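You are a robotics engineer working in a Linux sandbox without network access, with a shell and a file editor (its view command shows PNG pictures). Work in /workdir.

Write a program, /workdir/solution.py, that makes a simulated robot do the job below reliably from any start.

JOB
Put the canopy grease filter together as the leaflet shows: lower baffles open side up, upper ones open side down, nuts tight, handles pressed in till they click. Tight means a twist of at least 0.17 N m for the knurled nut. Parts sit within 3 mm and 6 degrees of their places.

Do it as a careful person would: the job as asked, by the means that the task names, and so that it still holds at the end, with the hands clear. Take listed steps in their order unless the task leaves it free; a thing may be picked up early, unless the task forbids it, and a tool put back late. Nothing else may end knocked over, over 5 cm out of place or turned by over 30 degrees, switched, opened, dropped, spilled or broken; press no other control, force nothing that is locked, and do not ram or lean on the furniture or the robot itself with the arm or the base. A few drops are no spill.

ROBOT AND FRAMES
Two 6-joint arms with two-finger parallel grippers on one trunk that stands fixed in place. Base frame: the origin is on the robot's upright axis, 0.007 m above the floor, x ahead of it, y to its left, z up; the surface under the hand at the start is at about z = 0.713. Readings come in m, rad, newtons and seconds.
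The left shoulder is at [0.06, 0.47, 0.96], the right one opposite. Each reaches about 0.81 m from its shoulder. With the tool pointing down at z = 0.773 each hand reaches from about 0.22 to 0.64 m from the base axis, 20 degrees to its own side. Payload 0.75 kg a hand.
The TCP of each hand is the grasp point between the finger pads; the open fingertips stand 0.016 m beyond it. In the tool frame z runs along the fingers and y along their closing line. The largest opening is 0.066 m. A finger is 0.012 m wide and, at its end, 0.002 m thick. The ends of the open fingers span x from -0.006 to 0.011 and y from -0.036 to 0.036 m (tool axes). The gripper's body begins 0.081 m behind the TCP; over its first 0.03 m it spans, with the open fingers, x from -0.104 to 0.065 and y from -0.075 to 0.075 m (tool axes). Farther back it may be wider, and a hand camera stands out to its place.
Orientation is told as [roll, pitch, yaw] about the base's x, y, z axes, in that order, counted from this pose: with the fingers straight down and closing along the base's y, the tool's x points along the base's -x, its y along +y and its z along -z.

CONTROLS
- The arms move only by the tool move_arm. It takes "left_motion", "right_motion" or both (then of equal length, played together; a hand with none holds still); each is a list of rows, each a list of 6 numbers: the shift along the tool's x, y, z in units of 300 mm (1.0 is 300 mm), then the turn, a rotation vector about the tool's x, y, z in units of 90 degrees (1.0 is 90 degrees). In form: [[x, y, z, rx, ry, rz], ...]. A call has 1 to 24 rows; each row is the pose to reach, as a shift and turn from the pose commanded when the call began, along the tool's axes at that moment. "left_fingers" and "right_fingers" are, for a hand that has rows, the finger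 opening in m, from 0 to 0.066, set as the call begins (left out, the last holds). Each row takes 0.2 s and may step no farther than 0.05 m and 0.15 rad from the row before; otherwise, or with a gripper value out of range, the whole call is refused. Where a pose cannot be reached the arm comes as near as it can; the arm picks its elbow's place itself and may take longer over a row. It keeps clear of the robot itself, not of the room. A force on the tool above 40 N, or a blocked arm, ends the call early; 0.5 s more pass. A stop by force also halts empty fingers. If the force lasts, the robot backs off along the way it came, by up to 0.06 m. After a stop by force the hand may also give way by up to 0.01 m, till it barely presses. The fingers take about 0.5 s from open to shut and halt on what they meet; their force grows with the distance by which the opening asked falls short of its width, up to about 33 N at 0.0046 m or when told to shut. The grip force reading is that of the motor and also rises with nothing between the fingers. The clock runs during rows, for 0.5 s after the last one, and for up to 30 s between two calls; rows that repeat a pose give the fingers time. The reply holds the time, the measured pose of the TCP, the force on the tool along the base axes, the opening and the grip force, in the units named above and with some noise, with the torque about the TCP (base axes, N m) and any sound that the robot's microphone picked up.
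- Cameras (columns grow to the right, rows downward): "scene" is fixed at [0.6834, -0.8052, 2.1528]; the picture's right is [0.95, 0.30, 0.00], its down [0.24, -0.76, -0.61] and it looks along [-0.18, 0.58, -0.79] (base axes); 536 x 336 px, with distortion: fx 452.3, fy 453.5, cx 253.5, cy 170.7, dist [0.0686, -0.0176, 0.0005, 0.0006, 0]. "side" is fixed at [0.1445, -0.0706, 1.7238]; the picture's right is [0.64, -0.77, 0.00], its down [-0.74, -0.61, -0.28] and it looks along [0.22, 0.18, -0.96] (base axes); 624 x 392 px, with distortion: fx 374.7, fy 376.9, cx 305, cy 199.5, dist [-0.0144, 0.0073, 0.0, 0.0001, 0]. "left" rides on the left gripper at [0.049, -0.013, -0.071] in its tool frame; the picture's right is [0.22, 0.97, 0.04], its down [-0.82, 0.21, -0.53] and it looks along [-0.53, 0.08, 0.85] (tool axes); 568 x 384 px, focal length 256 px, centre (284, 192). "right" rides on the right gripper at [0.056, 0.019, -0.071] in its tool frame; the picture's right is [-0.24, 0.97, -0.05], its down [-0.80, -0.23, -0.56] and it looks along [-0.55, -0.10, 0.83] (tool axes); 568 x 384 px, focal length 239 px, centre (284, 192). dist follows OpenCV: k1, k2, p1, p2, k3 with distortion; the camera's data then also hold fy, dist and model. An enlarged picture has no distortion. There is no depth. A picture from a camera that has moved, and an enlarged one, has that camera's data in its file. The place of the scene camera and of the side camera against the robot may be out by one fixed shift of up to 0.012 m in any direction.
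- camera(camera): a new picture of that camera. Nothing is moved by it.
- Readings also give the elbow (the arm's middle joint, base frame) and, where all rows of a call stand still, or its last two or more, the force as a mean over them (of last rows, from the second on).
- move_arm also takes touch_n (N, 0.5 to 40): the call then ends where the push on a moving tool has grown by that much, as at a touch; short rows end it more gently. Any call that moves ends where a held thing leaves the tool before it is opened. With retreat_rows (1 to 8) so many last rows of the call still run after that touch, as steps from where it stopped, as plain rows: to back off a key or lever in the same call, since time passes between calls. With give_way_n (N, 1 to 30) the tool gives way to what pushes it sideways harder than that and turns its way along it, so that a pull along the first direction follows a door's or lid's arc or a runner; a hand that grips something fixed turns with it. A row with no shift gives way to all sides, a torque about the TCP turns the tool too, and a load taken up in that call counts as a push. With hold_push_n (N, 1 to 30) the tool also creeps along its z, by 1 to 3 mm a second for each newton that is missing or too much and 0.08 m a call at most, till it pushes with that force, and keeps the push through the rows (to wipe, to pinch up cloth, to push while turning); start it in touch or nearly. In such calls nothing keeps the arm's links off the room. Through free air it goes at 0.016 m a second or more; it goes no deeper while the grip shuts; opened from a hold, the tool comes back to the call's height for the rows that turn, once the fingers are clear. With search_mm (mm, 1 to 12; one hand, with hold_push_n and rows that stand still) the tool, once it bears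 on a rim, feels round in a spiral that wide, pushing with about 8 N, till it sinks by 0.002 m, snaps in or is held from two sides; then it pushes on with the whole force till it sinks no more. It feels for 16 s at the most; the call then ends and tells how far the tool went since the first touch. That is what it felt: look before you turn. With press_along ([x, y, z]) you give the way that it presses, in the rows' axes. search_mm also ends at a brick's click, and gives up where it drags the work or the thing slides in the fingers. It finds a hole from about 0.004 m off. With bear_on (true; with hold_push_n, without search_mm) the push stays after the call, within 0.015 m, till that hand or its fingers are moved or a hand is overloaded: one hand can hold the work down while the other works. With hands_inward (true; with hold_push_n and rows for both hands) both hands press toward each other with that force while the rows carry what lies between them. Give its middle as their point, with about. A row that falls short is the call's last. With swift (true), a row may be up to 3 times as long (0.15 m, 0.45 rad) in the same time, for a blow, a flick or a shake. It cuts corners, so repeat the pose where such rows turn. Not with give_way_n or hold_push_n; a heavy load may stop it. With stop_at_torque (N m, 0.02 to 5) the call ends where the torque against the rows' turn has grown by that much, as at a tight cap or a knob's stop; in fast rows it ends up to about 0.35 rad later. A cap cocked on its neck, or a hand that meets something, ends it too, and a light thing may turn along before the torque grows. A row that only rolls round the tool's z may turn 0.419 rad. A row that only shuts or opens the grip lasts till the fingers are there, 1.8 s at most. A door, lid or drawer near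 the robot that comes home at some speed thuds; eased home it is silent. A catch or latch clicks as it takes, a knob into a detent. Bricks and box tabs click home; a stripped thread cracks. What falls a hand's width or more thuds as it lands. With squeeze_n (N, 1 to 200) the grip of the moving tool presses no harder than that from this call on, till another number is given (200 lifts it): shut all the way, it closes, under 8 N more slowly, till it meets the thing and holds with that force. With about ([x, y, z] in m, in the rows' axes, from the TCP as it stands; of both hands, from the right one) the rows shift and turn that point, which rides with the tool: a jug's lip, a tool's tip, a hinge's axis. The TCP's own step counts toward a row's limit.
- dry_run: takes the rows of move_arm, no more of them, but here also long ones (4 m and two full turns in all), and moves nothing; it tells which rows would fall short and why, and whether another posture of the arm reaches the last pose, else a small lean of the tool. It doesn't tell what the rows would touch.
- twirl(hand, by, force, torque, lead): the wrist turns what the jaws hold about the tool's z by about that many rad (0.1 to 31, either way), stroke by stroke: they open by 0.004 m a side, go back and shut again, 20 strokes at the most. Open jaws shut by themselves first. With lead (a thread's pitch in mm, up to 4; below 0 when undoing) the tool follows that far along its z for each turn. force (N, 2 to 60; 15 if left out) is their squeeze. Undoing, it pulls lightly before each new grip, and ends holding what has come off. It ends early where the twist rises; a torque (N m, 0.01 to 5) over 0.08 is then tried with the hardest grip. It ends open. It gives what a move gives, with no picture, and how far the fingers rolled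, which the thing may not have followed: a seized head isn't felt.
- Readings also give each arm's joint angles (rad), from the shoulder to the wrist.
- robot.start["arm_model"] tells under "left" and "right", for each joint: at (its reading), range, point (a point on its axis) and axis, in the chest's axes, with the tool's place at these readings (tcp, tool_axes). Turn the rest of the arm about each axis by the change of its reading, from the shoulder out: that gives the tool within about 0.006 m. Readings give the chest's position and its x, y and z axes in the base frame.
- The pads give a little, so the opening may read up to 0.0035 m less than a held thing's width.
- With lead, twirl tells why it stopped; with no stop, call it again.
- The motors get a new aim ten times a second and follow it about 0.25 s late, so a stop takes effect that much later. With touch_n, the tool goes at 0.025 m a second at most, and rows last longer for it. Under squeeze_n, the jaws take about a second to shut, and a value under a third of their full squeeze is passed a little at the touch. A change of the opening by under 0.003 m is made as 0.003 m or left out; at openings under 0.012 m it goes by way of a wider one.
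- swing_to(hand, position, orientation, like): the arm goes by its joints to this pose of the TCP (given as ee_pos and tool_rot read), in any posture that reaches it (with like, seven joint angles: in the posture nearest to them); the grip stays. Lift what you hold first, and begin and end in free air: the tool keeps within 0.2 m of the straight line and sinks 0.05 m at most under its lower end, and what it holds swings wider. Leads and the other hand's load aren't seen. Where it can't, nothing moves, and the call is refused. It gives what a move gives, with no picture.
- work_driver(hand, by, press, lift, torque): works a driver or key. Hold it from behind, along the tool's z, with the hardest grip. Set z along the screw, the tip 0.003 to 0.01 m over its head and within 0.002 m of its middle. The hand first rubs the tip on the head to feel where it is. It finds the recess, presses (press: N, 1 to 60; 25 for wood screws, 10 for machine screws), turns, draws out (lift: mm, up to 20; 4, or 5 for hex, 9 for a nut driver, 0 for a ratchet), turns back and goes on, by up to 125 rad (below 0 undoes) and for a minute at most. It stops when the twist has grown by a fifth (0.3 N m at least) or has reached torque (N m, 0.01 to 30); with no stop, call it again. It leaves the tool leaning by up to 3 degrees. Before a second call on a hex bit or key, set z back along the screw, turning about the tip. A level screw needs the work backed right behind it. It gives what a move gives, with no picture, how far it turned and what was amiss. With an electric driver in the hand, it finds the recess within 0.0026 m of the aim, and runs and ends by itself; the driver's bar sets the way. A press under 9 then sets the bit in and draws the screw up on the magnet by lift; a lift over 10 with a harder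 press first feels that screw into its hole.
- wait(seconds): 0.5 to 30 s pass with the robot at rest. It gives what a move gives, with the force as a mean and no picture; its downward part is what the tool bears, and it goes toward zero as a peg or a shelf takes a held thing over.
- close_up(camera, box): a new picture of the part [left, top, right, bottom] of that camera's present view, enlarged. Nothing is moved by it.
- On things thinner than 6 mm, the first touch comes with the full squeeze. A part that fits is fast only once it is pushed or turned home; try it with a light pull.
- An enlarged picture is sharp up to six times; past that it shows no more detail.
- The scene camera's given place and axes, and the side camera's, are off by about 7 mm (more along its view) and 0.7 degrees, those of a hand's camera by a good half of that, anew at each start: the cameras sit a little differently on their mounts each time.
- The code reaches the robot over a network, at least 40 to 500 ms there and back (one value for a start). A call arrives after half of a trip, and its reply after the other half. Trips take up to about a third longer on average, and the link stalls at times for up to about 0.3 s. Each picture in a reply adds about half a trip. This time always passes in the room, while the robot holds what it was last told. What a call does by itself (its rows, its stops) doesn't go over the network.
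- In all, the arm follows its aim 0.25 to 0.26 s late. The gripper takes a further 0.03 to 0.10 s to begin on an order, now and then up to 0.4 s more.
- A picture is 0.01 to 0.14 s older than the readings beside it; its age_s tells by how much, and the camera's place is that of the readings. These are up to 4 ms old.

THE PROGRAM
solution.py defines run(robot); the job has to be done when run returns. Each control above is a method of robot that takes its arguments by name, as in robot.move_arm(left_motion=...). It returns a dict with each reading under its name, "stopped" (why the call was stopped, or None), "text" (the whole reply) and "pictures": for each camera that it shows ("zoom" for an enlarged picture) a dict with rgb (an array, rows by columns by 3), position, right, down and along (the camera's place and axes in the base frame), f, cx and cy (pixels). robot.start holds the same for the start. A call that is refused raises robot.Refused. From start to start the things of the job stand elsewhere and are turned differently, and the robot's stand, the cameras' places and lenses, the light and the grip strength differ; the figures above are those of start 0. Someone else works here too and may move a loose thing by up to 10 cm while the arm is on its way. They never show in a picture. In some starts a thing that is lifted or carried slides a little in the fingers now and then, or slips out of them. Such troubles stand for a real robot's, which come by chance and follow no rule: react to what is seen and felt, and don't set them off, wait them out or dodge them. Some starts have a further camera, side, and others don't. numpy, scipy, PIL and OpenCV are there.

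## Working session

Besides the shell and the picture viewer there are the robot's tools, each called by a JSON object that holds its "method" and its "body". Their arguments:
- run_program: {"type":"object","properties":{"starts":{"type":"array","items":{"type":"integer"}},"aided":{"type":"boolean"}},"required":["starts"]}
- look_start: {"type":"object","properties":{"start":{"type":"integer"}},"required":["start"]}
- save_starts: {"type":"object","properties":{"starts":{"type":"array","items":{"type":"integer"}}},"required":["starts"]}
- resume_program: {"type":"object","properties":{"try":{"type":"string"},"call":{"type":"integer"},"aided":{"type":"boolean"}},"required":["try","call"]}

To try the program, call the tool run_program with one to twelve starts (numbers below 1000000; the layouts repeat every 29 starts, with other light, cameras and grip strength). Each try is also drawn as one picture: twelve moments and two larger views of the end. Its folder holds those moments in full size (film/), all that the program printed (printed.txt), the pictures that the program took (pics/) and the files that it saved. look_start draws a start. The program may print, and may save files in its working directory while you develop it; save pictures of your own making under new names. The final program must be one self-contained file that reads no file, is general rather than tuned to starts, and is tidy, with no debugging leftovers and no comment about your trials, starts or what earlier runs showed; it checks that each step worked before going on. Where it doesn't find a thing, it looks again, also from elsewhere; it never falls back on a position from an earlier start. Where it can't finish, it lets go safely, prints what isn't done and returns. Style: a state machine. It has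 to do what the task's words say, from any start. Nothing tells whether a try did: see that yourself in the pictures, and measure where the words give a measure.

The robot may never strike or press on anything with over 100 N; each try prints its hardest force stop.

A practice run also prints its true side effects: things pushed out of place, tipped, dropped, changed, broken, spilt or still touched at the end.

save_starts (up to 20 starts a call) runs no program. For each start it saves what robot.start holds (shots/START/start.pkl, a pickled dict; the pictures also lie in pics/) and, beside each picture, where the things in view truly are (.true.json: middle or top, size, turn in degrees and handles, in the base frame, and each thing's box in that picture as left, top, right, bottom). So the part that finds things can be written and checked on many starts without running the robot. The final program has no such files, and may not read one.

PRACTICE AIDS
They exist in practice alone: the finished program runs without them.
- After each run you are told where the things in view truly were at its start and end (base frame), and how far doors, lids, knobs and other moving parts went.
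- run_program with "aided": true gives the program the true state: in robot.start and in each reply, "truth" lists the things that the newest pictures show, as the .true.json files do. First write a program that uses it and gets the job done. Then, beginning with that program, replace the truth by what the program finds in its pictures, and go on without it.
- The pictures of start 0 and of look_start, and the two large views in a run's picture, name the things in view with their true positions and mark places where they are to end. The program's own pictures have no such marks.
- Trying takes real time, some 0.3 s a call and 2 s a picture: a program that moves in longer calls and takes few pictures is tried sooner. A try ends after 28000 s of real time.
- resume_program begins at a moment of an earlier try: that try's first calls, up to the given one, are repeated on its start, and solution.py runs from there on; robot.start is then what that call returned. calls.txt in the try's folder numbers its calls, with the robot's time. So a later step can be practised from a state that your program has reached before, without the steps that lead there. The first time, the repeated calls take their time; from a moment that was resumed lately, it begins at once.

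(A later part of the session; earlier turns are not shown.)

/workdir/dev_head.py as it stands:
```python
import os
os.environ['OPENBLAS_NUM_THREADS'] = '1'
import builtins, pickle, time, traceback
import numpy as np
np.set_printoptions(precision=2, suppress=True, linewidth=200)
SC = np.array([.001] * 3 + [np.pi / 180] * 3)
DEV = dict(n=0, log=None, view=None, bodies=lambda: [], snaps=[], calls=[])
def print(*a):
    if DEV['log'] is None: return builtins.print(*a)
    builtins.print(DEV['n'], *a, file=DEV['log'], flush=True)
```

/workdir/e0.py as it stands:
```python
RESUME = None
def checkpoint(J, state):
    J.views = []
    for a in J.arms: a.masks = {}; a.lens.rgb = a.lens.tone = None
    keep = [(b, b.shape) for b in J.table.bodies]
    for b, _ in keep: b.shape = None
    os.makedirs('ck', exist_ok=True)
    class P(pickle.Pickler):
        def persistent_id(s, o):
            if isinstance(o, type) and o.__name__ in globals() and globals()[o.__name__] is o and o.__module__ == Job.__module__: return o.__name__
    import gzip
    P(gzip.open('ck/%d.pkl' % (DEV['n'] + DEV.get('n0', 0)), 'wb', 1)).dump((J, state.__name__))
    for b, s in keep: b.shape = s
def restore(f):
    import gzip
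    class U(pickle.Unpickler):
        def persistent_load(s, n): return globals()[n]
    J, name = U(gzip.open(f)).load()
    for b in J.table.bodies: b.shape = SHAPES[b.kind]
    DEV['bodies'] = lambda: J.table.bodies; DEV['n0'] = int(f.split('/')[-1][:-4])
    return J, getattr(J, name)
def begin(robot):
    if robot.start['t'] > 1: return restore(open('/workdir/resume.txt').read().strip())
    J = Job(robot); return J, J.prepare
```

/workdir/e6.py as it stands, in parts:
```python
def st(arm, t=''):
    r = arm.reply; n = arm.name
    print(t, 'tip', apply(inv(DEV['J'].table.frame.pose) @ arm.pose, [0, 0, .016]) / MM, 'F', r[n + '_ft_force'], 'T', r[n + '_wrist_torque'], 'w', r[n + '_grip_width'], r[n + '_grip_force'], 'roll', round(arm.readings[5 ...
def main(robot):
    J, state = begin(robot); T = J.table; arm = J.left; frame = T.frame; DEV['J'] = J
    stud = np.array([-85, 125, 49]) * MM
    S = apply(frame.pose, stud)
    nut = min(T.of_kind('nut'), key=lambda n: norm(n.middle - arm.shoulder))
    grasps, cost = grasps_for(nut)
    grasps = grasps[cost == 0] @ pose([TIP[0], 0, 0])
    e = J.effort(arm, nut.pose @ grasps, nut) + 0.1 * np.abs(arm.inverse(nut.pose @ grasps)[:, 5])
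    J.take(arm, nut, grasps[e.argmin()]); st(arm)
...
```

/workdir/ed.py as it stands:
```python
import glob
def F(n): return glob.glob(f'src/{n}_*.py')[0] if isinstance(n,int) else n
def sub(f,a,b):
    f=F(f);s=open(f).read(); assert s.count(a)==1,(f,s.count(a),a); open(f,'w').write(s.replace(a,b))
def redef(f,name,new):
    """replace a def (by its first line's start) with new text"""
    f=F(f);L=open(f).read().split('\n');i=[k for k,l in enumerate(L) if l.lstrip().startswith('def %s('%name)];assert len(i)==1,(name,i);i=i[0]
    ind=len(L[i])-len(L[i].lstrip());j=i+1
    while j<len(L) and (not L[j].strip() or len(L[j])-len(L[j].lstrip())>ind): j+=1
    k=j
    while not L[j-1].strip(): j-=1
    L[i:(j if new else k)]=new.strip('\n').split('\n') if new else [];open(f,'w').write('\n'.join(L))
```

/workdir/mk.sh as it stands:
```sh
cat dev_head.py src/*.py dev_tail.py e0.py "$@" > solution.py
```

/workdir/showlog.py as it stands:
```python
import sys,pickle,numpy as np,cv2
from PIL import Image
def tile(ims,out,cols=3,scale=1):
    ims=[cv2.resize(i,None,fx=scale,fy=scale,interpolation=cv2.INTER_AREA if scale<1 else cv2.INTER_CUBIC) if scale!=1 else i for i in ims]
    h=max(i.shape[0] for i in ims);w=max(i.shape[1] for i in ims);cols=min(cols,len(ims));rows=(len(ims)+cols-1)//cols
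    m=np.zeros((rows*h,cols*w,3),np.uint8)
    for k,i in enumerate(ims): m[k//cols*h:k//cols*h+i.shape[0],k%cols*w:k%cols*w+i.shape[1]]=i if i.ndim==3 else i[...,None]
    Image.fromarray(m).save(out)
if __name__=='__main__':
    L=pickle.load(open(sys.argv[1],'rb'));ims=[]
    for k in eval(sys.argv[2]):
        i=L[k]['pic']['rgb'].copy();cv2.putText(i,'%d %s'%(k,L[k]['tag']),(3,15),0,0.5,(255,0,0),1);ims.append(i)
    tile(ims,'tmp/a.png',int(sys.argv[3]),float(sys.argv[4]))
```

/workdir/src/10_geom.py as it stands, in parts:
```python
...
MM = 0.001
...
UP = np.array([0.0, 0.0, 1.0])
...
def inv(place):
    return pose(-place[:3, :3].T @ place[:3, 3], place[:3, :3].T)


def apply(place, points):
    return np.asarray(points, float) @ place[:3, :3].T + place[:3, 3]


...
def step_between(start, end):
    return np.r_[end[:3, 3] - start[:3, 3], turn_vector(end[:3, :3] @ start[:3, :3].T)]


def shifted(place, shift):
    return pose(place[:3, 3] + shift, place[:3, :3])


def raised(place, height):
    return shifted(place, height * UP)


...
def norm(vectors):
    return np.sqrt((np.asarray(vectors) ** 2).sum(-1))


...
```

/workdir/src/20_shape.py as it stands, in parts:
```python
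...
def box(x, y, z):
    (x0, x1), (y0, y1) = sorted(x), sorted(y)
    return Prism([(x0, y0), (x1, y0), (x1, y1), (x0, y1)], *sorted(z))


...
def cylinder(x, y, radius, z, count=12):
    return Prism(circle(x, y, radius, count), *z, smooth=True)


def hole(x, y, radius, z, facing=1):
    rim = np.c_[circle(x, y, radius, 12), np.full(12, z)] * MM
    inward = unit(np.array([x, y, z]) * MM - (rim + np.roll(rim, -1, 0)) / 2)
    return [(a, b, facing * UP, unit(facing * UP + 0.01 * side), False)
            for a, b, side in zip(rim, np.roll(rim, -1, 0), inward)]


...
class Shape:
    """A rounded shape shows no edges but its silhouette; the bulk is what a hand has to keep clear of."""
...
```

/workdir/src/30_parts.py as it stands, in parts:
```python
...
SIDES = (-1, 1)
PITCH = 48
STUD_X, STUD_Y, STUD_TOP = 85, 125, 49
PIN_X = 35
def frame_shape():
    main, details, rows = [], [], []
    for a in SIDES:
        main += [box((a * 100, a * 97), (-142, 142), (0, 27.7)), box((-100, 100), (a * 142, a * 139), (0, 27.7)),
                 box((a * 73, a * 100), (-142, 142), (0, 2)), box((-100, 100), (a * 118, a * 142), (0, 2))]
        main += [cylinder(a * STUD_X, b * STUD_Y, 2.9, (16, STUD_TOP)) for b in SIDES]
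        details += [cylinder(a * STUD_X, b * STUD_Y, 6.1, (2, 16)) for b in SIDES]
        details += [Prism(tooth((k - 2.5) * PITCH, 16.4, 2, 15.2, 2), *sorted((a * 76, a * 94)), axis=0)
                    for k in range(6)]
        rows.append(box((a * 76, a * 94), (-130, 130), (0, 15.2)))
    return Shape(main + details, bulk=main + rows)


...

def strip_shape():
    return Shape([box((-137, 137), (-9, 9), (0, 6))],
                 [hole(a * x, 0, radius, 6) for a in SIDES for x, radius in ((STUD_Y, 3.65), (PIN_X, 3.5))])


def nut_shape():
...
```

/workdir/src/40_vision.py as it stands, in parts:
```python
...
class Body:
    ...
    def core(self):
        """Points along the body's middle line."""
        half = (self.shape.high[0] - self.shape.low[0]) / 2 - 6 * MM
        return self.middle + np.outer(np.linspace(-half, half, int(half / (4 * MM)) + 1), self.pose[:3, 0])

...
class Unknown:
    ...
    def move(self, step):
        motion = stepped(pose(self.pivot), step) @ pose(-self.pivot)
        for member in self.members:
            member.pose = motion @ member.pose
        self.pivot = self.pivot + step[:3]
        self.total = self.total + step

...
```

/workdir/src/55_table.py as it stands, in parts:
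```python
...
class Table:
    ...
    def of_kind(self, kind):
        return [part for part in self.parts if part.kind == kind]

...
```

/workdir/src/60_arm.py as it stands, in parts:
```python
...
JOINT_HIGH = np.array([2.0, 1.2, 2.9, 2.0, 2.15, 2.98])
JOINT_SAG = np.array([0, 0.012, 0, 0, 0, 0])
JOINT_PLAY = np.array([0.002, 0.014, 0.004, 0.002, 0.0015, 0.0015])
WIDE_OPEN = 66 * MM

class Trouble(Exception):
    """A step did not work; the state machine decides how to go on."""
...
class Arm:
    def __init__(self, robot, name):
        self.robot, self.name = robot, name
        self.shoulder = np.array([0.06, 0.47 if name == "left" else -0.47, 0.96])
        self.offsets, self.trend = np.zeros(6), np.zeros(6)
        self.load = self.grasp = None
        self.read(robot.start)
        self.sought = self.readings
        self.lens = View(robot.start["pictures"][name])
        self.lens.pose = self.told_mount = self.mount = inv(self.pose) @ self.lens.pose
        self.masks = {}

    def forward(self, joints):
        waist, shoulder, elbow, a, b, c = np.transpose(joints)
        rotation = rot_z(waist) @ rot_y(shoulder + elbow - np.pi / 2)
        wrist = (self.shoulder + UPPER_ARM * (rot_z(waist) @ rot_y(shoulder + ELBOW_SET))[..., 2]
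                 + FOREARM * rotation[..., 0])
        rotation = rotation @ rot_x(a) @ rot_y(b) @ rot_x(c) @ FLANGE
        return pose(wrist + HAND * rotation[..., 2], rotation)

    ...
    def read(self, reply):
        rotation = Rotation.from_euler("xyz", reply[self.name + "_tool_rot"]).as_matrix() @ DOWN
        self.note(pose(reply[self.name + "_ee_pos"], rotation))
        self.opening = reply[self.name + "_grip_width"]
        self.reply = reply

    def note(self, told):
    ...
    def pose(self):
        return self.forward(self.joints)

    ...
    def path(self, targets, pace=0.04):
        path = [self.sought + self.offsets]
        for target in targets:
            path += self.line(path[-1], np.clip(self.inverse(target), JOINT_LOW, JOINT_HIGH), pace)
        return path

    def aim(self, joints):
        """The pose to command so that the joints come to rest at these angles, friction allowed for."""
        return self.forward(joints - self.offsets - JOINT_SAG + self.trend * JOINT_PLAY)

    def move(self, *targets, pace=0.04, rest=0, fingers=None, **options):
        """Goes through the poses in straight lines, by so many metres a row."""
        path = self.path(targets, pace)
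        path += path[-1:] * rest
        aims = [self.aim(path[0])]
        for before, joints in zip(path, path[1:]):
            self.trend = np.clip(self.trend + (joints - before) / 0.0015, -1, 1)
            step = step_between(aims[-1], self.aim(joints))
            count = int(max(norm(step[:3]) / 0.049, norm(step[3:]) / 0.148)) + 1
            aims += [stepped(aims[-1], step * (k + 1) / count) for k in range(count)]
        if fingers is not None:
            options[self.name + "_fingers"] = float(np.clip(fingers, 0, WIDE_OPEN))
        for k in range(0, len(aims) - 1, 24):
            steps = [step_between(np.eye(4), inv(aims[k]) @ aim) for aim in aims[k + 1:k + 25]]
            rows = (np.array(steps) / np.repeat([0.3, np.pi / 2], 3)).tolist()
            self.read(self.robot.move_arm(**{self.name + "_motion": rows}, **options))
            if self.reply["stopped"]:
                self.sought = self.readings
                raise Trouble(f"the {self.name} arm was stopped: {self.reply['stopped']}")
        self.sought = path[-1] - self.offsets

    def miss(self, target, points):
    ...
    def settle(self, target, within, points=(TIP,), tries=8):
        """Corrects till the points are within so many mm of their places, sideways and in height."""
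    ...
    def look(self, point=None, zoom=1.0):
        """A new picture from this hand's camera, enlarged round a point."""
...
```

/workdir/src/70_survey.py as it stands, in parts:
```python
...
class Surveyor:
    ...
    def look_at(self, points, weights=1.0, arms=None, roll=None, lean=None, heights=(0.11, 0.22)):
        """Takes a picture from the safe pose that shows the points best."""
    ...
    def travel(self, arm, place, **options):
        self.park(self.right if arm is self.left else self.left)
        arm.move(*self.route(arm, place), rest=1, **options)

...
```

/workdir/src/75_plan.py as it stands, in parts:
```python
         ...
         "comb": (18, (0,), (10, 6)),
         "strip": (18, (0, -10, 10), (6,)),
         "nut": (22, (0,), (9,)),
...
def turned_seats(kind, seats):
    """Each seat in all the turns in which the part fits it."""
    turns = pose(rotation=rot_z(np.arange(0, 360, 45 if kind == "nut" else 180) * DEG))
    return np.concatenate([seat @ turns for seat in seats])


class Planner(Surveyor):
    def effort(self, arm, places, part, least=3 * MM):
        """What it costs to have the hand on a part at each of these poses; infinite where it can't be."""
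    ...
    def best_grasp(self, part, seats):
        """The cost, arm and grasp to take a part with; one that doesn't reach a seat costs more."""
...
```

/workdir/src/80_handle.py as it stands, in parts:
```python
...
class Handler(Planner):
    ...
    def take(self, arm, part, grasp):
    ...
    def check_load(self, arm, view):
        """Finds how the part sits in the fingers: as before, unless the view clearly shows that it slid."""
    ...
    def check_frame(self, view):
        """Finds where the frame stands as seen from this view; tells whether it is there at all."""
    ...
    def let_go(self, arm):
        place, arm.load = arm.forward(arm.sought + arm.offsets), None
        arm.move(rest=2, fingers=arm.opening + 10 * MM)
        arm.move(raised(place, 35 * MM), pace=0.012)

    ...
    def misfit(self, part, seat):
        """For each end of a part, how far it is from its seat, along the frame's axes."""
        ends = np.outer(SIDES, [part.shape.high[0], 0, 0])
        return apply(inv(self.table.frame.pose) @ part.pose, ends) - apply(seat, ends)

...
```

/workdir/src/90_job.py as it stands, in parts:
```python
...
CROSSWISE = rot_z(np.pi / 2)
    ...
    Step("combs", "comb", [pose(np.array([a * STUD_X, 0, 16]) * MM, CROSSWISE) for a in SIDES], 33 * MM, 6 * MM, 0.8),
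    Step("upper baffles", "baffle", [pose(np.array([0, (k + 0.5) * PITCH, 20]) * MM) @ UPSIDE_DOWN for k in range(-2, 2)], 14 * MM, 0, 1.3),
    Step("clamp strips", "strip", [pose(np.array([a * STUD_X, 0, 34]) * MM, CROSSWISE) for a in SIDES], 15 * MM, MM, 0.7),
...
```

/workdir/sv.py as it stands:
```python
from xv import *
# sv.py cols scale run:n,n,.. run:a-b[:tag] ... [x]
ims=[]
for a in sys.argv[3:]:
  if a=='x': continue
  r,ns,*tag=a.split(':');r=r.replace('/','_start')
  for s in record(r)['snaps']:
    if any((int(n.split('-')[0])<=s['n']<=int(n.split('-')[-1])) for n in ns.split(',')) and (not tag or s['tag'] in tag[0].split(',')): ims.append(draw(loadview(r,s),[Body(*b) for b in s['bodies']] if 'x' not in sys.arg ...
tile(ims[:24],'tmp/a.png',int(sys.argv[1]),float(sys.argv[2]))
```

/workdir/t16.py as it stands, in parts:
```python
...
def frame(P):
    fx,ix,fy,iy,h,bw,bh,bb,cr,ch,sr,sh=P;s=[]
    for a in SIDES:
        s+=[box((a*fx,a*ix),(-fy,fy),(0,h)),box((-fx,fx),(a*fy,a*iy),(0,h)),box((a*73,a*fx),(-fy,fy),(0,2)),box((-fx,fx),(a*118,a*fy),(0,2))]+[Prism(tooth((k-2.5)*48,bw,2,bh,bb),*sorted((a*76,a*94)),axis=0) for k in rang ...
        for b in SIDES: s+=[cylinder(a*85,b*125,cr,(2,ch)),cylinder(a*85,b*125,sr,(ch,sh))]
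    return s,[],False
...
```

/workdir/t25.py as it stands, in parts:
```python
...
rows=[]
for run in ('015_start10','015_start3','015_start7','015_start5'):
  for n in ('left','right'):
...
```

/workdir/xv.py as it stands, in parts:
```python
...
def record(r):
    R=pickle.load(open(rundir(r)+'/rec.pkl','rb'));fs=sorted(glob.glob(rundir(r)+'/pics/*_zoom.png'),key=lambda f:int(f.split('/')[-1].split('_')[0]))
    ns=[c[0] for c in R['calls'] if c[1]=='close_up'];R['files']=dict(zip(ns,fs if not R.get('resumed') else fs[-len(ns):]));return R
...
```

```bash
cd /workdir && python - <<'E'
from ed import *
sub(30,"STUD_TOP = 85, 125, 49","STUD_TOP = 85, 125, 49.5")
sub(30,"cylinder(a * STUD_X, b * STUD_Y, 2.9, (16, STUD_TOP))","cylinder(a * STUD_X, b * STUD_Y, 3, (16, STUD_TOP - 1))")
redef(30,'strip_shape','''
def strip_shape():
    return Shape([box((-137, 137), (-9, 9), (0, 8))],
                 [hole(a * x, 0, radius, 8) for a in SIDES for x, radius in ((STUD_Y, 3.75), (PIN_X, 3.5))])
''')
sub(60,'''JOINT_SAG = np.array([0, 0.012, 0, 0, 0, 0])
JOINT_PLAY = np.array([0.002, 0.014, 0.004, 0.002, 0.0015, 0.0015])
''','')
redef(60,'aim','''
    def aim(self, joints):
        """The pose to command so that the joints come to rest at these angles, sag and friction allowed for."""
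        reach = norm((self.forward(joints)[:3, 3] - self.shoulder)[:2])
        sag = np.array([0, 64 * reach - 16, 0, 0, 0, 0]) / 1000
        play = np.array([2.5, 3 + 33 * reach, 5, 2.5, 2.5, 3]) / 1000
        return self.forward(joints - self.offsets - sag + self.trend * play)
''')
sub(75,'"strip": (18, (0, -10, 10), (6,))','"strip": (18, (0, -10, 10), (7,))')
sub(90,"(k + 0.5) * PITCH, 20]","(k + 0.5) * PITCH, 20.5]")
sub(90,"0, 34]","0, 34.3]")
s=open('e6.py').read()
open('e0.py','a').write(s[:s.index('def main')])
E
cat > e7.py <<'E'
def main(robot):
    J, state = begin(robot); T = J.table; arm = J.left; frame = T.frame; DEV['J'] = J
    for i, h in enumerate(sorted(T.of_kind('handle'), key=lambda n: norm(n.middle - arm.shoulder))):
        seat0 = pose(np.array([(85, -85)[i], 0, 42.3]) * MM, CROSSWISE)
        cost, arm, grasp = J.best_grasp(h, [seat0]); print(cost, arm.name, grasp[:3, 2])
        J.take(arm, h, grasp); st(arm)
        DEV['tag'] = 'h'; J.check_load(arm, arm.look(arm.tip, 1.5))
        seats = turned_seats('handle', [seat0]); seat = seats[J.effort(arm, frame.pose @ seats @ arm.grasp, h, MM).argmin()]
        over = lambda z: frame.pose @ raised(seat, z * MM) @ arm.grasp
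        J.travel(arm, over(25)); arm.settle(over(25), (2, 3))
        v = arm.look(); J.check_load(arm, v); J.check_frame(v)
        ends = apply(inv(arm.pose), h.core[[0, -1]])
        arm.move(over(9), pace=.006, rest=1); arm.settle(over(9), (.5, 1), ends); print(DEV['settle']); arm.look()
        for z in (5, 2, 0, -2):
            arm.move(over(z), pace=.002, rest=2); st(arm, z); print(J.misfit(h, seat).ravel() / MM)
        J.check_load(arm, arm.look())
        if i == 0:
            arm.move(rest=3, fingers=0.022); arm.look(); arm.move(rest=2, fingers=0); J.check_load(arm, arm.look())
        for z in range(-4, -26, -3):
            try: arm.move(over(z), pace=.002, rest=2)
            except Trouble: break
            st(arm, z); print(J.misfit(h, seat).ravel() / MM)
            if 'lick' in arm.reply['text']: print(arm.reply['text'][-300:], [k for k in arm.reply if not k.startswith(('left', 'right'))]); break
        J.check_load(arm, arm.look()); print(J.misfit(h, seat).ravel() / MM)
        arm.move(over(0), rest=1); J.let_go(arm); arm.look()
        J.look_at(h.core, arms=[arm], roll=1.0); arm.look(h.middle, 3)
E
sh mk.sh e7.py
```

```text
(no output)
```

{"method": "resume_program", "body": {"try": "015_start10", "call": 552}}

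```text
start 10: the program ran to its end; ended at 985 s after 86 calls; force stops 1, the hardest at 40 N; side effects: none; picture: runs/020_start10/film.png
truly, at the start (base frame, m): 
truly, at the end (base frame, m): filter frame middle [0.438, 0.183, 0.747], turned -98.0 degrees; baffle middle [0.432, 0.135, 0.732], turned -97.0 degrees; baffle middle [0.445, 0.23, 0.732], turned 82.0 degrees; baffle middle [0.451, 0.278, 0.732], turned -98.0 degrees; baffle middle [0.426, 0.087, 0.732], turned -98.0 degrees; baffle middle [0.439, 0.183, 0.732], turned 82.0 degrees; baffle middle [0.448, 0.254, 0.751], turned 82.0 degrees; baffle middle [0.435, 0.158, 0.751], turned 82.0 degrees; baffle middle [0.442, 0.206, 0.751], turned 82.0 degrees; baffle middle [0.429, 0.111, 0.751], turned 82.0 degrees; spacer comb middle [0.521, 0.172, 0.749], turned -98.0 degrees; clamp bar middle [0.522, 0.172, 0.762], turned -97.0 degrees; spacer comb middle [0.353, 0.194, 0.749], turned -97.0 degrees; clamp bar middle [0.353, 0.195, 0.762], turned -98.0 degrees; filter handle middle [0.522, 0.172, 0.777], turned -97.0 degrees; filter handle middle [0.353, 0.195, 0.777], turned 82.0 degrees
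calls 86 real 226 cpu 2
```

```bash
cd /workdir && cut -c1-170 runs/020_start10/log.txt | sed 's/ w 0.*//'; python sv.py 5 0.56 020/10:0-90
```

```text
0 0.250265902155347 left [ 0.17 -0.   -0.98]
2 confirm handle 0.77 [-0.08 -1.15  2.29 -1.05  0.75  0.32]
5 take left handle room 15.8 (0, array([0.46, 0.93])) (0, array([0.49, 0.23])) w 10.8 33.1 [-0.18  0.41 -0.36 -0.2   0.01  0.18]
7 load [0.7  0.68] 127 [ 0.31  0.4  -0.49 -0.07 -0.34 -0.21]
7  tip [141.01  29.13  60.85] F [-1.1, -0.1, -3.8] T [-0.11, -0.16, 0.01]
8 load [0.67 0.65] 151 [ 0.12  0.11 -0.06  0.42 -0.26  0.13]
13 load [0.78 0.77] 128 [-0.32  0.04 -0.31 -0.08  0.    0.17]
13 frame 0.53 1890 [ 1.41  1.01  0.78 -0.36  0.41 -0.19]
20 (6, array([0.74, 0.12]))
22 5 tip [85.03 -3.31 66.36] F [2.2, -1.2, 2.5] T [0.14, 0.19, 0.01]
22 [-0.44  0.49  4.61 -0.33  0.49  4.89]
23 2 tip [85.24 -3.24 65.57] F [-2.5, 0.6, 5.0] T [0.19, 0.23, 0.1]
23 [-0.28  0.59  3.74 -0.08  0.59  4.18]
24 0 tip [85.71 -3.19 64.88] F [2.3, -1.1, 9.6] T [0.3, 0.25, 0.04]
24 [0.17 0.65 3.06 0.58 0.64 3.49]
25 -2 tip [85.93 -3.27 64.88] F [0.4, -0.7, 10.2] T [0.3, 0.33, 0.07]
25 [0.48 0.57 3.06 0.74 0.57 3.49]
26 load [0.74 0.72] 129 [ 0.17 -0.01 -0.39 -0.   -0.18 -0.04]
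30 load [0.77 0.71] 128 [-0.02 -0.08 -0.27  0.04 -0.15 -0.02]
31 -4 tip [86.11 -3.41 64.57] F [4.0, -2.3, 5.6] T [0.41, 0.15, 0.02]
31 [0.76 0.49 2.04 0.91 0.48 2.53]
32 -7 tip [86.34 -3.54 64.17] F [-6.7, 4.0, 13.2] T [0.41, 0.27, 0.06]
32 [1.03 0.27 1.78 1.12 0.27 1.95]
33 -10 tip [86.15 -3.56 63.57] F [-8.7, 5.4, 16.7] T [0.35, 0.23, 0.02]
33 [0.77 0.25 1.18 1.02 0.25 1.35]
34 -13 tip [86.25 -3.46 63.47] F [-0.3, -0.1, 22.2] T [0.43, 0.43, 0.05]
34 [0.89 0.33 1.12 1.15 0.33 1.21]
35 -16 tip [86.36 -3.55 63.37] F [-3.7, 0.7, 25.2] T [0.44, 0.52, 0.1]
35 [1.   0.24 1.02 1.26 0.24 1.11]
36 -19 tip [86.7  -3.61 63.37] F [-5.2, 3.3, 26.5] T [0.47, 0.55, 0.11]
36 [1.37 0.18 1.02 1.66 0.18 1.11]
37 -22 tip [88.14 -4.25 63.1 ] F [-5.2, 0.8, 29.6] T [0.38, 0.62, 0.08]
37 [ 3.   -0.47  0.75  3.25 -0.47  0.82]
38 -25 tip [88.28 -4.34 62.8 ] F [-5.7, 3.0, 31.8] T [0.4, 0.58, 0.04]
38 [ 3.17 -0.56  0.46  3.44 -0.56  0.52]
39 load [0.77 0.71] 130 [ 0.16 -0.04 -0.13  0.04 -0.17 -0.14]
39 [3.27 0.11 0.32 3.84 0.1  0.52]
46 0.9853299195689975 left [-0.17  0.   -0.98]
48 confirm handle 0.82 [-2.7  -0.35  1.65 -0.24  0.85  0.55]
53 take left handle room 15.8 (1, array([1.2 , 0.92])) (1, array([0.66, 1.05])) w 10.8 32.9 [-0.25  0.65  0.75  0.   -0.28 -0.08]
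55 load [0.72 0.67] 128 [ 0.02 -0.34 -0.37  0.05  0.26 -0.23]
55  tip [170.97  35.53  65.73] F [-0.3, 0.0, -4.8] T [-0.16, -0.19, 0.02]
56 load [0.69 0.66] 151 [-0.09 -0.1   0.04 -0.45  0.24  0.11]
59 load [0.74 0.72] 129 [ 0.12 -0.08 -0.03 -0.29  0.08  0.18]
59 frame 0.59 1840 [ 1.34 -2.06  1.46  0.2  -0.39 -0.37]
65 (5, array([0.68, 0.25]))
67 5 tip [-84.65   3.05  69.1 ] F [1.1, -0.1, 2.5] T [0.15, 0.18, -0.02]
67 [ 0.76 -0.85  6.97  0.56 -0.85  6.78]
68 2 tip [-84.25   3.19  66.4 ] F [2.6, -0.7, 3.0] T [0.12, 0.14, -0.06]
68 [ 1.21 -0.7   4.27  0.98 -0.7   4.07]
69 0 tip [-84.64   3.11  65.21] F [1.9, -0.3, 3.6] T [0.08, 0.21, -0.04]
69 [ 0.76 -0.83  3.17  0.68 -0.83  2.81]
70 -2 tip [-84.16   2.75  64.91] F [-0.1, -0.1, 7.7] T [-0.01, 0.23, -0.05]
70 [ 1.25 -1.2   2.92  1.22 -1.2   2.48]
71 load [0.72 0.72] 129 [-0.04 -0.02 -0.23 -0.27  0.25 -0.01]
72 -4 tip [-83.83   2.52  64.8 ] F [-7.7, 7.5, 9.5] T [-0.18, -0.14, 0.05]
72 [ 1.55 -1.43  2.67  1.62 -1.43  2.03]
73 -7 tip [-83.62   2.45  64.5 ] F [-4.1, 5.8, 16.4] T [0.15, 0.28, -0.08]
73 [ 1.76 -1.5   2.37  1.83 -1.51  1.73]
74 -10 tip [-83.24   2.61  63.7 ] F [-6.1, 8.6, 25.2] T [0.24, 0.42, -0.08]
74 [ 2.14 -1.35  1.56  2.21 -1.35  0.93]
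75 -13 tip [-82.97   2.48  63.32] F [-8.7, 11.0, 28.0] T [0.06, 0.29, -0.01]
75 [ 2.48 -1.55  1.36  2.58 -1.56  0.4 ]
76 -16 tip [-82.43   2.35  63.32] F [-8.4, 10.6, 31.0] T [0.17, 0.54, -0.04]
76 [ 3.04 -1.68  1.36  3.13 -1.69  0.4 ]
77 -19 tip [-82.17   2.25  62.63] F [-10.4, 11.8, 33.8] T [0.18, 0.52, -0.13]
77 [ 3.33 -1.82  0.77  3.46 -1.83 -0.36]
78   < move_arm stopped in row 4 (left hand): the force on the tool passed its limit at 40 N (the readings are from after the stop); the commanded pose is now the measure
79 load [0.64 0.69] 129 [ 0.89 -1.2   1.65 -3.22  0.17 -0.01]
79 [ 4.54 -2.34  1.34  4.65 -2.35  0.05]
```

View /workdir/tmp/a.png

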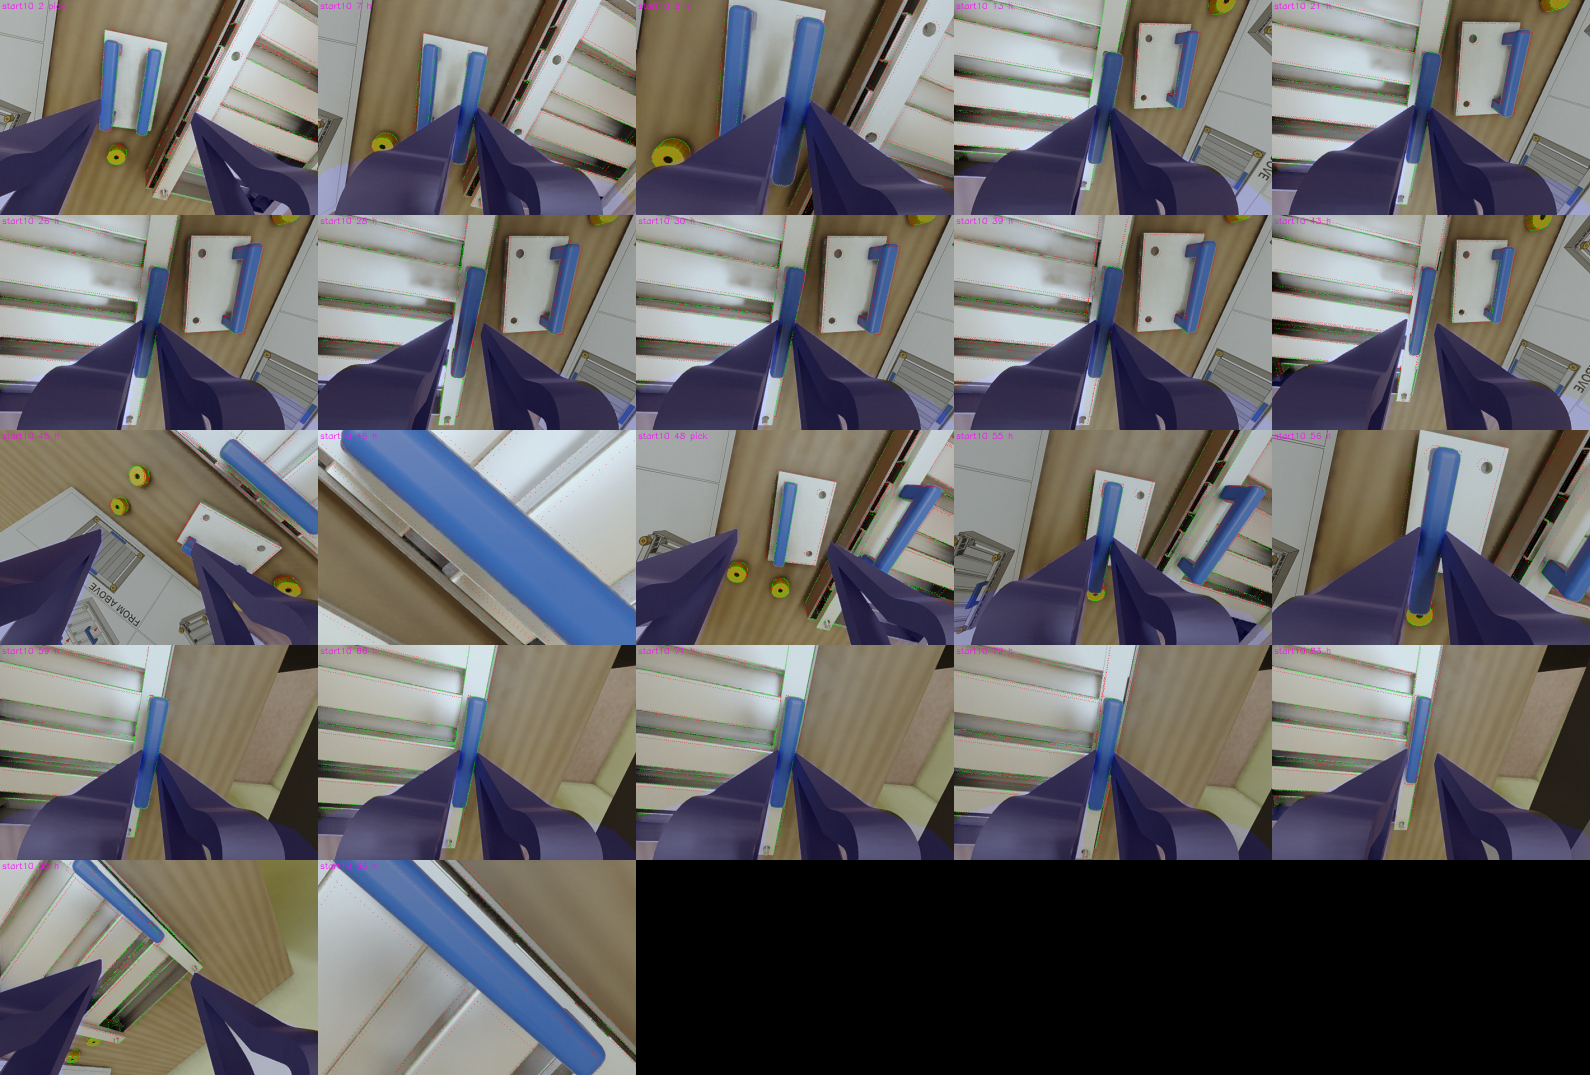

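```bash
cd /workdir && python - <<'E'
from xv import *
import re
for r in ('020_start10','015_start10','015_start13','015_start5','018_start10'):
  C=record(r)['calls'];seen={}
  for n,f,kw,x in C:
    for l in x['text'].split('\n'):
        k=re.sub(r'[-\d.,\[\] ]+',' ',l)[:150]
        seen.setdefault(k,[]).append(n)
    for k in x: seen.setdefault('key '+k,[]).append(n)
  print(r,[(k,v[:4]) for k,v in seen.items() if len(v)<12 and not k.startswith(('left','right','key left','key right'))])
E
python sv.py 2 1.3 020/10:48,55 x
```

```text
020_start10 [('key 1.50 times; it has an f, cx and cy of its own', [8, 56]), ('heard: snap', [33, 74]), ('key heard', [33, 74]), ('key 3.00 times; it has an f, cx and cy of its own', [46, 86]), ('stops so far: the hardest at N', [78, 80, 81, 82]), ('stopped in row (left hand): the force on the tool passed its limit at N (the readings are from after the stop); the commanded pose is now the measured', [78]), ('key stops so far', [78, 80, 81, 82]), ('key stopped in row 4 (left hand)', [78])]
015_start10 [('key 1.80 times; it has an f, cx and cy of its own', [3]), ('key 2.00 times; it has an f, cx and cy of its own', [7, 22]), ('stopped in row (right hand): the held thing left the tool; the commanded pose is now the measured one', [262]), ('key stopped in row 5 (right hand)', [262])]
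015_start13 [('key 1.88 times; it has an f, cx and cy of its own', [3]), ('key 2.00 times; it has an f, cx and cy of its own', [7, 22]), ('stopped in row (left hand): the held thing left the tool; the commanded pose is now the measured one', [191]), ('key stopped in row 17 (left hand)', [191])]
015_start5 [('key 1.76 times; it has an f, cx and cy of its own', [3]), ('key 2.00 times; it has an f, cx and cy of its own', [7, 22])]
018_start10 [('key 1.00 times; it has an f, cx and cy of its own', [2, 7, 12]), ('key 4.00 times; it has an f, cx and cy of its own', [8]), ('key 3.00 times; it has an f, cx and cy of its own', [13, 23, 28, 35]), ('stopped in row (left hand): the torque grew by the amount asked; the commanded pose is now the measured one', [69]), ('key stopped in row 8 (left hand)', [69])]
```

View /workdir/tmp/a.png

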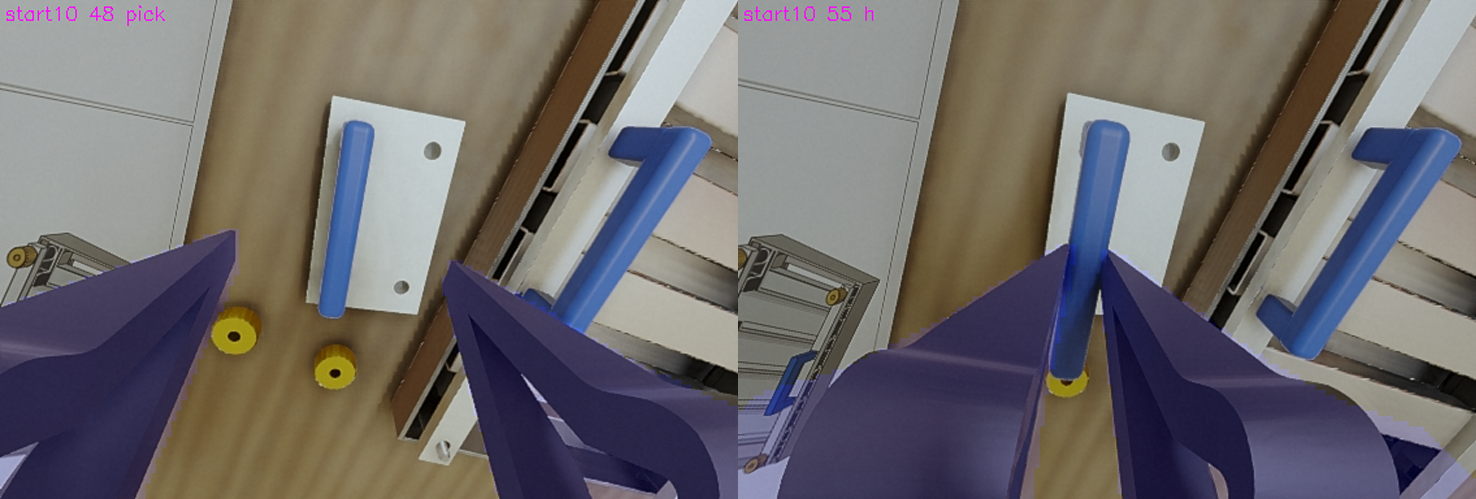

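```bash
cd /workdir && cp -r src old/src_020 && python - <<'E'
from ed import *
sub(60,'''        self.offsets, self.trend = np.zeros(6), np.zeros(6)
        self.load = self.grasp = None
        self.read(robot.start)
        self.sought = self.readings
''','''        self.offsets, self.sounds = np.zeros(6), []
        self.load = self.grasp = None
        self.read(robot.start)
        self.rebase()
''')
sub(60,'''        self.reply = reply
''','''        self.push, self.twist = reply[self.name + "_ft_force"][2], reply[self.name + "_wrist_torque"][2]
        self.sounds += [str(reply["heard"])] if reply.get("heard") else []
        self.reply = reply  #dev
''')
redef(60,'aim','''
    def slack(self, joints):
        """How far each joint sags, and how far to either side of that friction holds it."""
        reach = norm((self.forward(joints)[:3, 3] - self.shoulder)[:2])
        return np.array([[0, 64 * reach - 16, 0, 0, 0, 0], [2.5, 3 + 33 * reach, 5, 2.5, 2.5, 3]]) / 1000

    def aim(self, joints):
        """The pose to command so that the joints come to rest at these angles."""
        sag, play = self.slack(joints)
        return self.forward(joints - self.offsets - sag + self.trend * play)

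    def rebase(self):
        """Takes note that the commanded pose is the measured one, as it is after a stop."""
        sag, play = self.slack(self.joints)
        self.sought, self.trend = self.readings, np.clip(sag / play, -1, 1)

    def send(self, steps, **options):
        """Makes one call; tells whether the torque ended it."""
        rows = (np.array(steps) / np.repeat([0.3, np.pi / 2], 3)).tolist()
        reply = self.robot.move_arm(**{self.name + "_motion": rows}, **options)
        self.read(reply)
        if reply["stopped"]:
            self.rebase()
            if "left the tool" in reply["stopped"]:
                self.load = None
            if "torque grew" not in reply["stopped"]:
                raise Trouble(f"the {self.name} arm {reply['stopped']}")
        return bool(reply["stopped"])
''')
sub(60,'''            steps = [step_between(np.eye(4), inv(aims[k]) @ aim) for aim in aims[k + 1:k + 25]]
            rows = (np.array(steps) / np.repeat([0.3, np.pi / 2], 3)).tolist()
            self.read(self.robot.move_arm(**{self.name + "_motion": rows}, **options))
            if self.reply["stopped"]:
                self.sought = self.readings
                raise Trouble(f"the {self.name} arm was stopped: {self.reply['stopped']}")
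        self.sought = path[-1] - self.offsets
''','''            self.send([step_between(np.eye(4), inv(aims[k]) @ aim) for aim in aims[k + 1:k + 25]], **options)
        self.sought = path[-1] - self.offsets

    def roll(self, angle, **options):
        """Turns the tool about its own axis; tells whether the torque ended that."""
        self.sought = self.sought + angle * np.eye(6)[5]
        return self.send(np.linspace(0, angle * np.eye(6)[5], int(abs(angle) / 0.4) + 2)[1:], **options)

    def rise(self, height, way=UP, **options):
        target = shifted(self.pose, height * way)
        self.move(target, pace=0.01, rest=1, **options)
        self.settle(target, (8, 5), tries=3)
''')
E
cat t14.py | head -30; ls runs/013_start30 runs/012_start11 | head -20
```

```text
from xv import *
def survey(r):
    R=record(r);d=R['data'];vs=[];arms={}
    for n in('left','right'):
        sn=[x for x in R['snaps'] if x['cam']==n and x['tag']=='survey'][0];p=json.load(open(R['files'][sn['n']][:-3]+'json'));p['rgb']=np.zeros((384,568,3),np.uint8)
        class Rb: start=dict(R['calls'][sn['n']-2][3],pictures={n:p})
        arms[n]=Arm(Rb,n)
    for a,(o,m) in zip(arms.values(),d['arms']): 
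        a.offsets=o;a.mount=m;sn=[x for x in R['snaps'] if x['cam']==a.name and x['tag']=='survey'][-1]
        a.told_mount=inv(a.forward(a.inverse(sn['pose']@inv(m))-o))@loadview(r,dict(sn,pose=None)).pose
    for sn in R['snaps']:
        if sn['cam']=='fixed' or sn['pose'][2,3]<0 or sn['tag'] not in (None,'survey'): continue
        v=loadview(r,dict(sn,pose=None));a=arms[sn['cam']];v.pose=a.forward(a.inverse(v.pose@inv(a.told_mount))+a.offsets)@a.mount;v.arm=a;vs.append(v)
    return vs,Body('frame',d['frame'])
def ortho(vs,z,lo=(.15,-.42),hi=(.85,.72),res=.002):
    X,Y=np.meshgrid(np.arange(hi[0],lo[0],-res),np.arange(hi[1],lo[1],-res),indexing='ij');G=np.dstack([X,Y,X*0+z]);acc=0;W=1e-9
    for v in vs:
        p=v.project(G);s=v.pose[:3,3]-G;w=(v.shows(p)*(s[...,2]/norm(s))**24)[...,None];acc=acc+w*v.sample(p,v.rgb);W=W+w
    return np.uint8(acc/W),lambda P:np.int32(np.round(np.stack([hi[1]-P[...,1],hi[0]-P[...,0]],-1)/res))
ST={'up':('baffle',np.eye(4)),'dn':('baffle',pose([0,0,.0138],rot_x(np.pi))),'comb':('comb',np.eye(4)),'strip':('strip',np.eye(4)),'nut':('nut',np.eye(4)),'block':('block',np.eye(4)),'hup':('handle',pose([0,0,.009])),'hly':('handle',pose([0,0,.006],rot_x(np.pi/2)))}
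if __name__=='__main__':
  for s in map(int,sys.argv[1:]):
    vs,fr=survey(s);z=fr.pose[2,3];t=time.time();E=Evidence(vs,(.15,-.45),(.85,.75),z);print('ev',time.time()-t)
    for n,(k,P) in ST.items():
        t=time.time();pl=E.matches(Body(k,raised(P,z)),12 if k=='baffle' else 6);t1=time.time()-t;out=[]
        for p in pl:
            b=Body(k,p);w=best_views(vs,b)
            if not w: continue
            fit(w,[b],[Unknown(b,spread([3,3,.5],[.1,.1,2]))],[fr],(2,1.2),7.);out.append('%d,%d:%.2f/%.2f'%(*(b.pose[:2,3]*1e3),DEV['merit'][id(p)],agreement(w,[b],[fr],1.3)[0]))
        print(n,'%.2f %.2f'%(t1,time.time()-t),*out)
runs/012_start11:
calls.txt
film
film.png
log.txt
pics
printed.txt
rec.pkl
solution.py

runs/013_start30:
calls.txt
film
film.png
log.txt
pics
printed.txt
rec.pkl
solution.py
```

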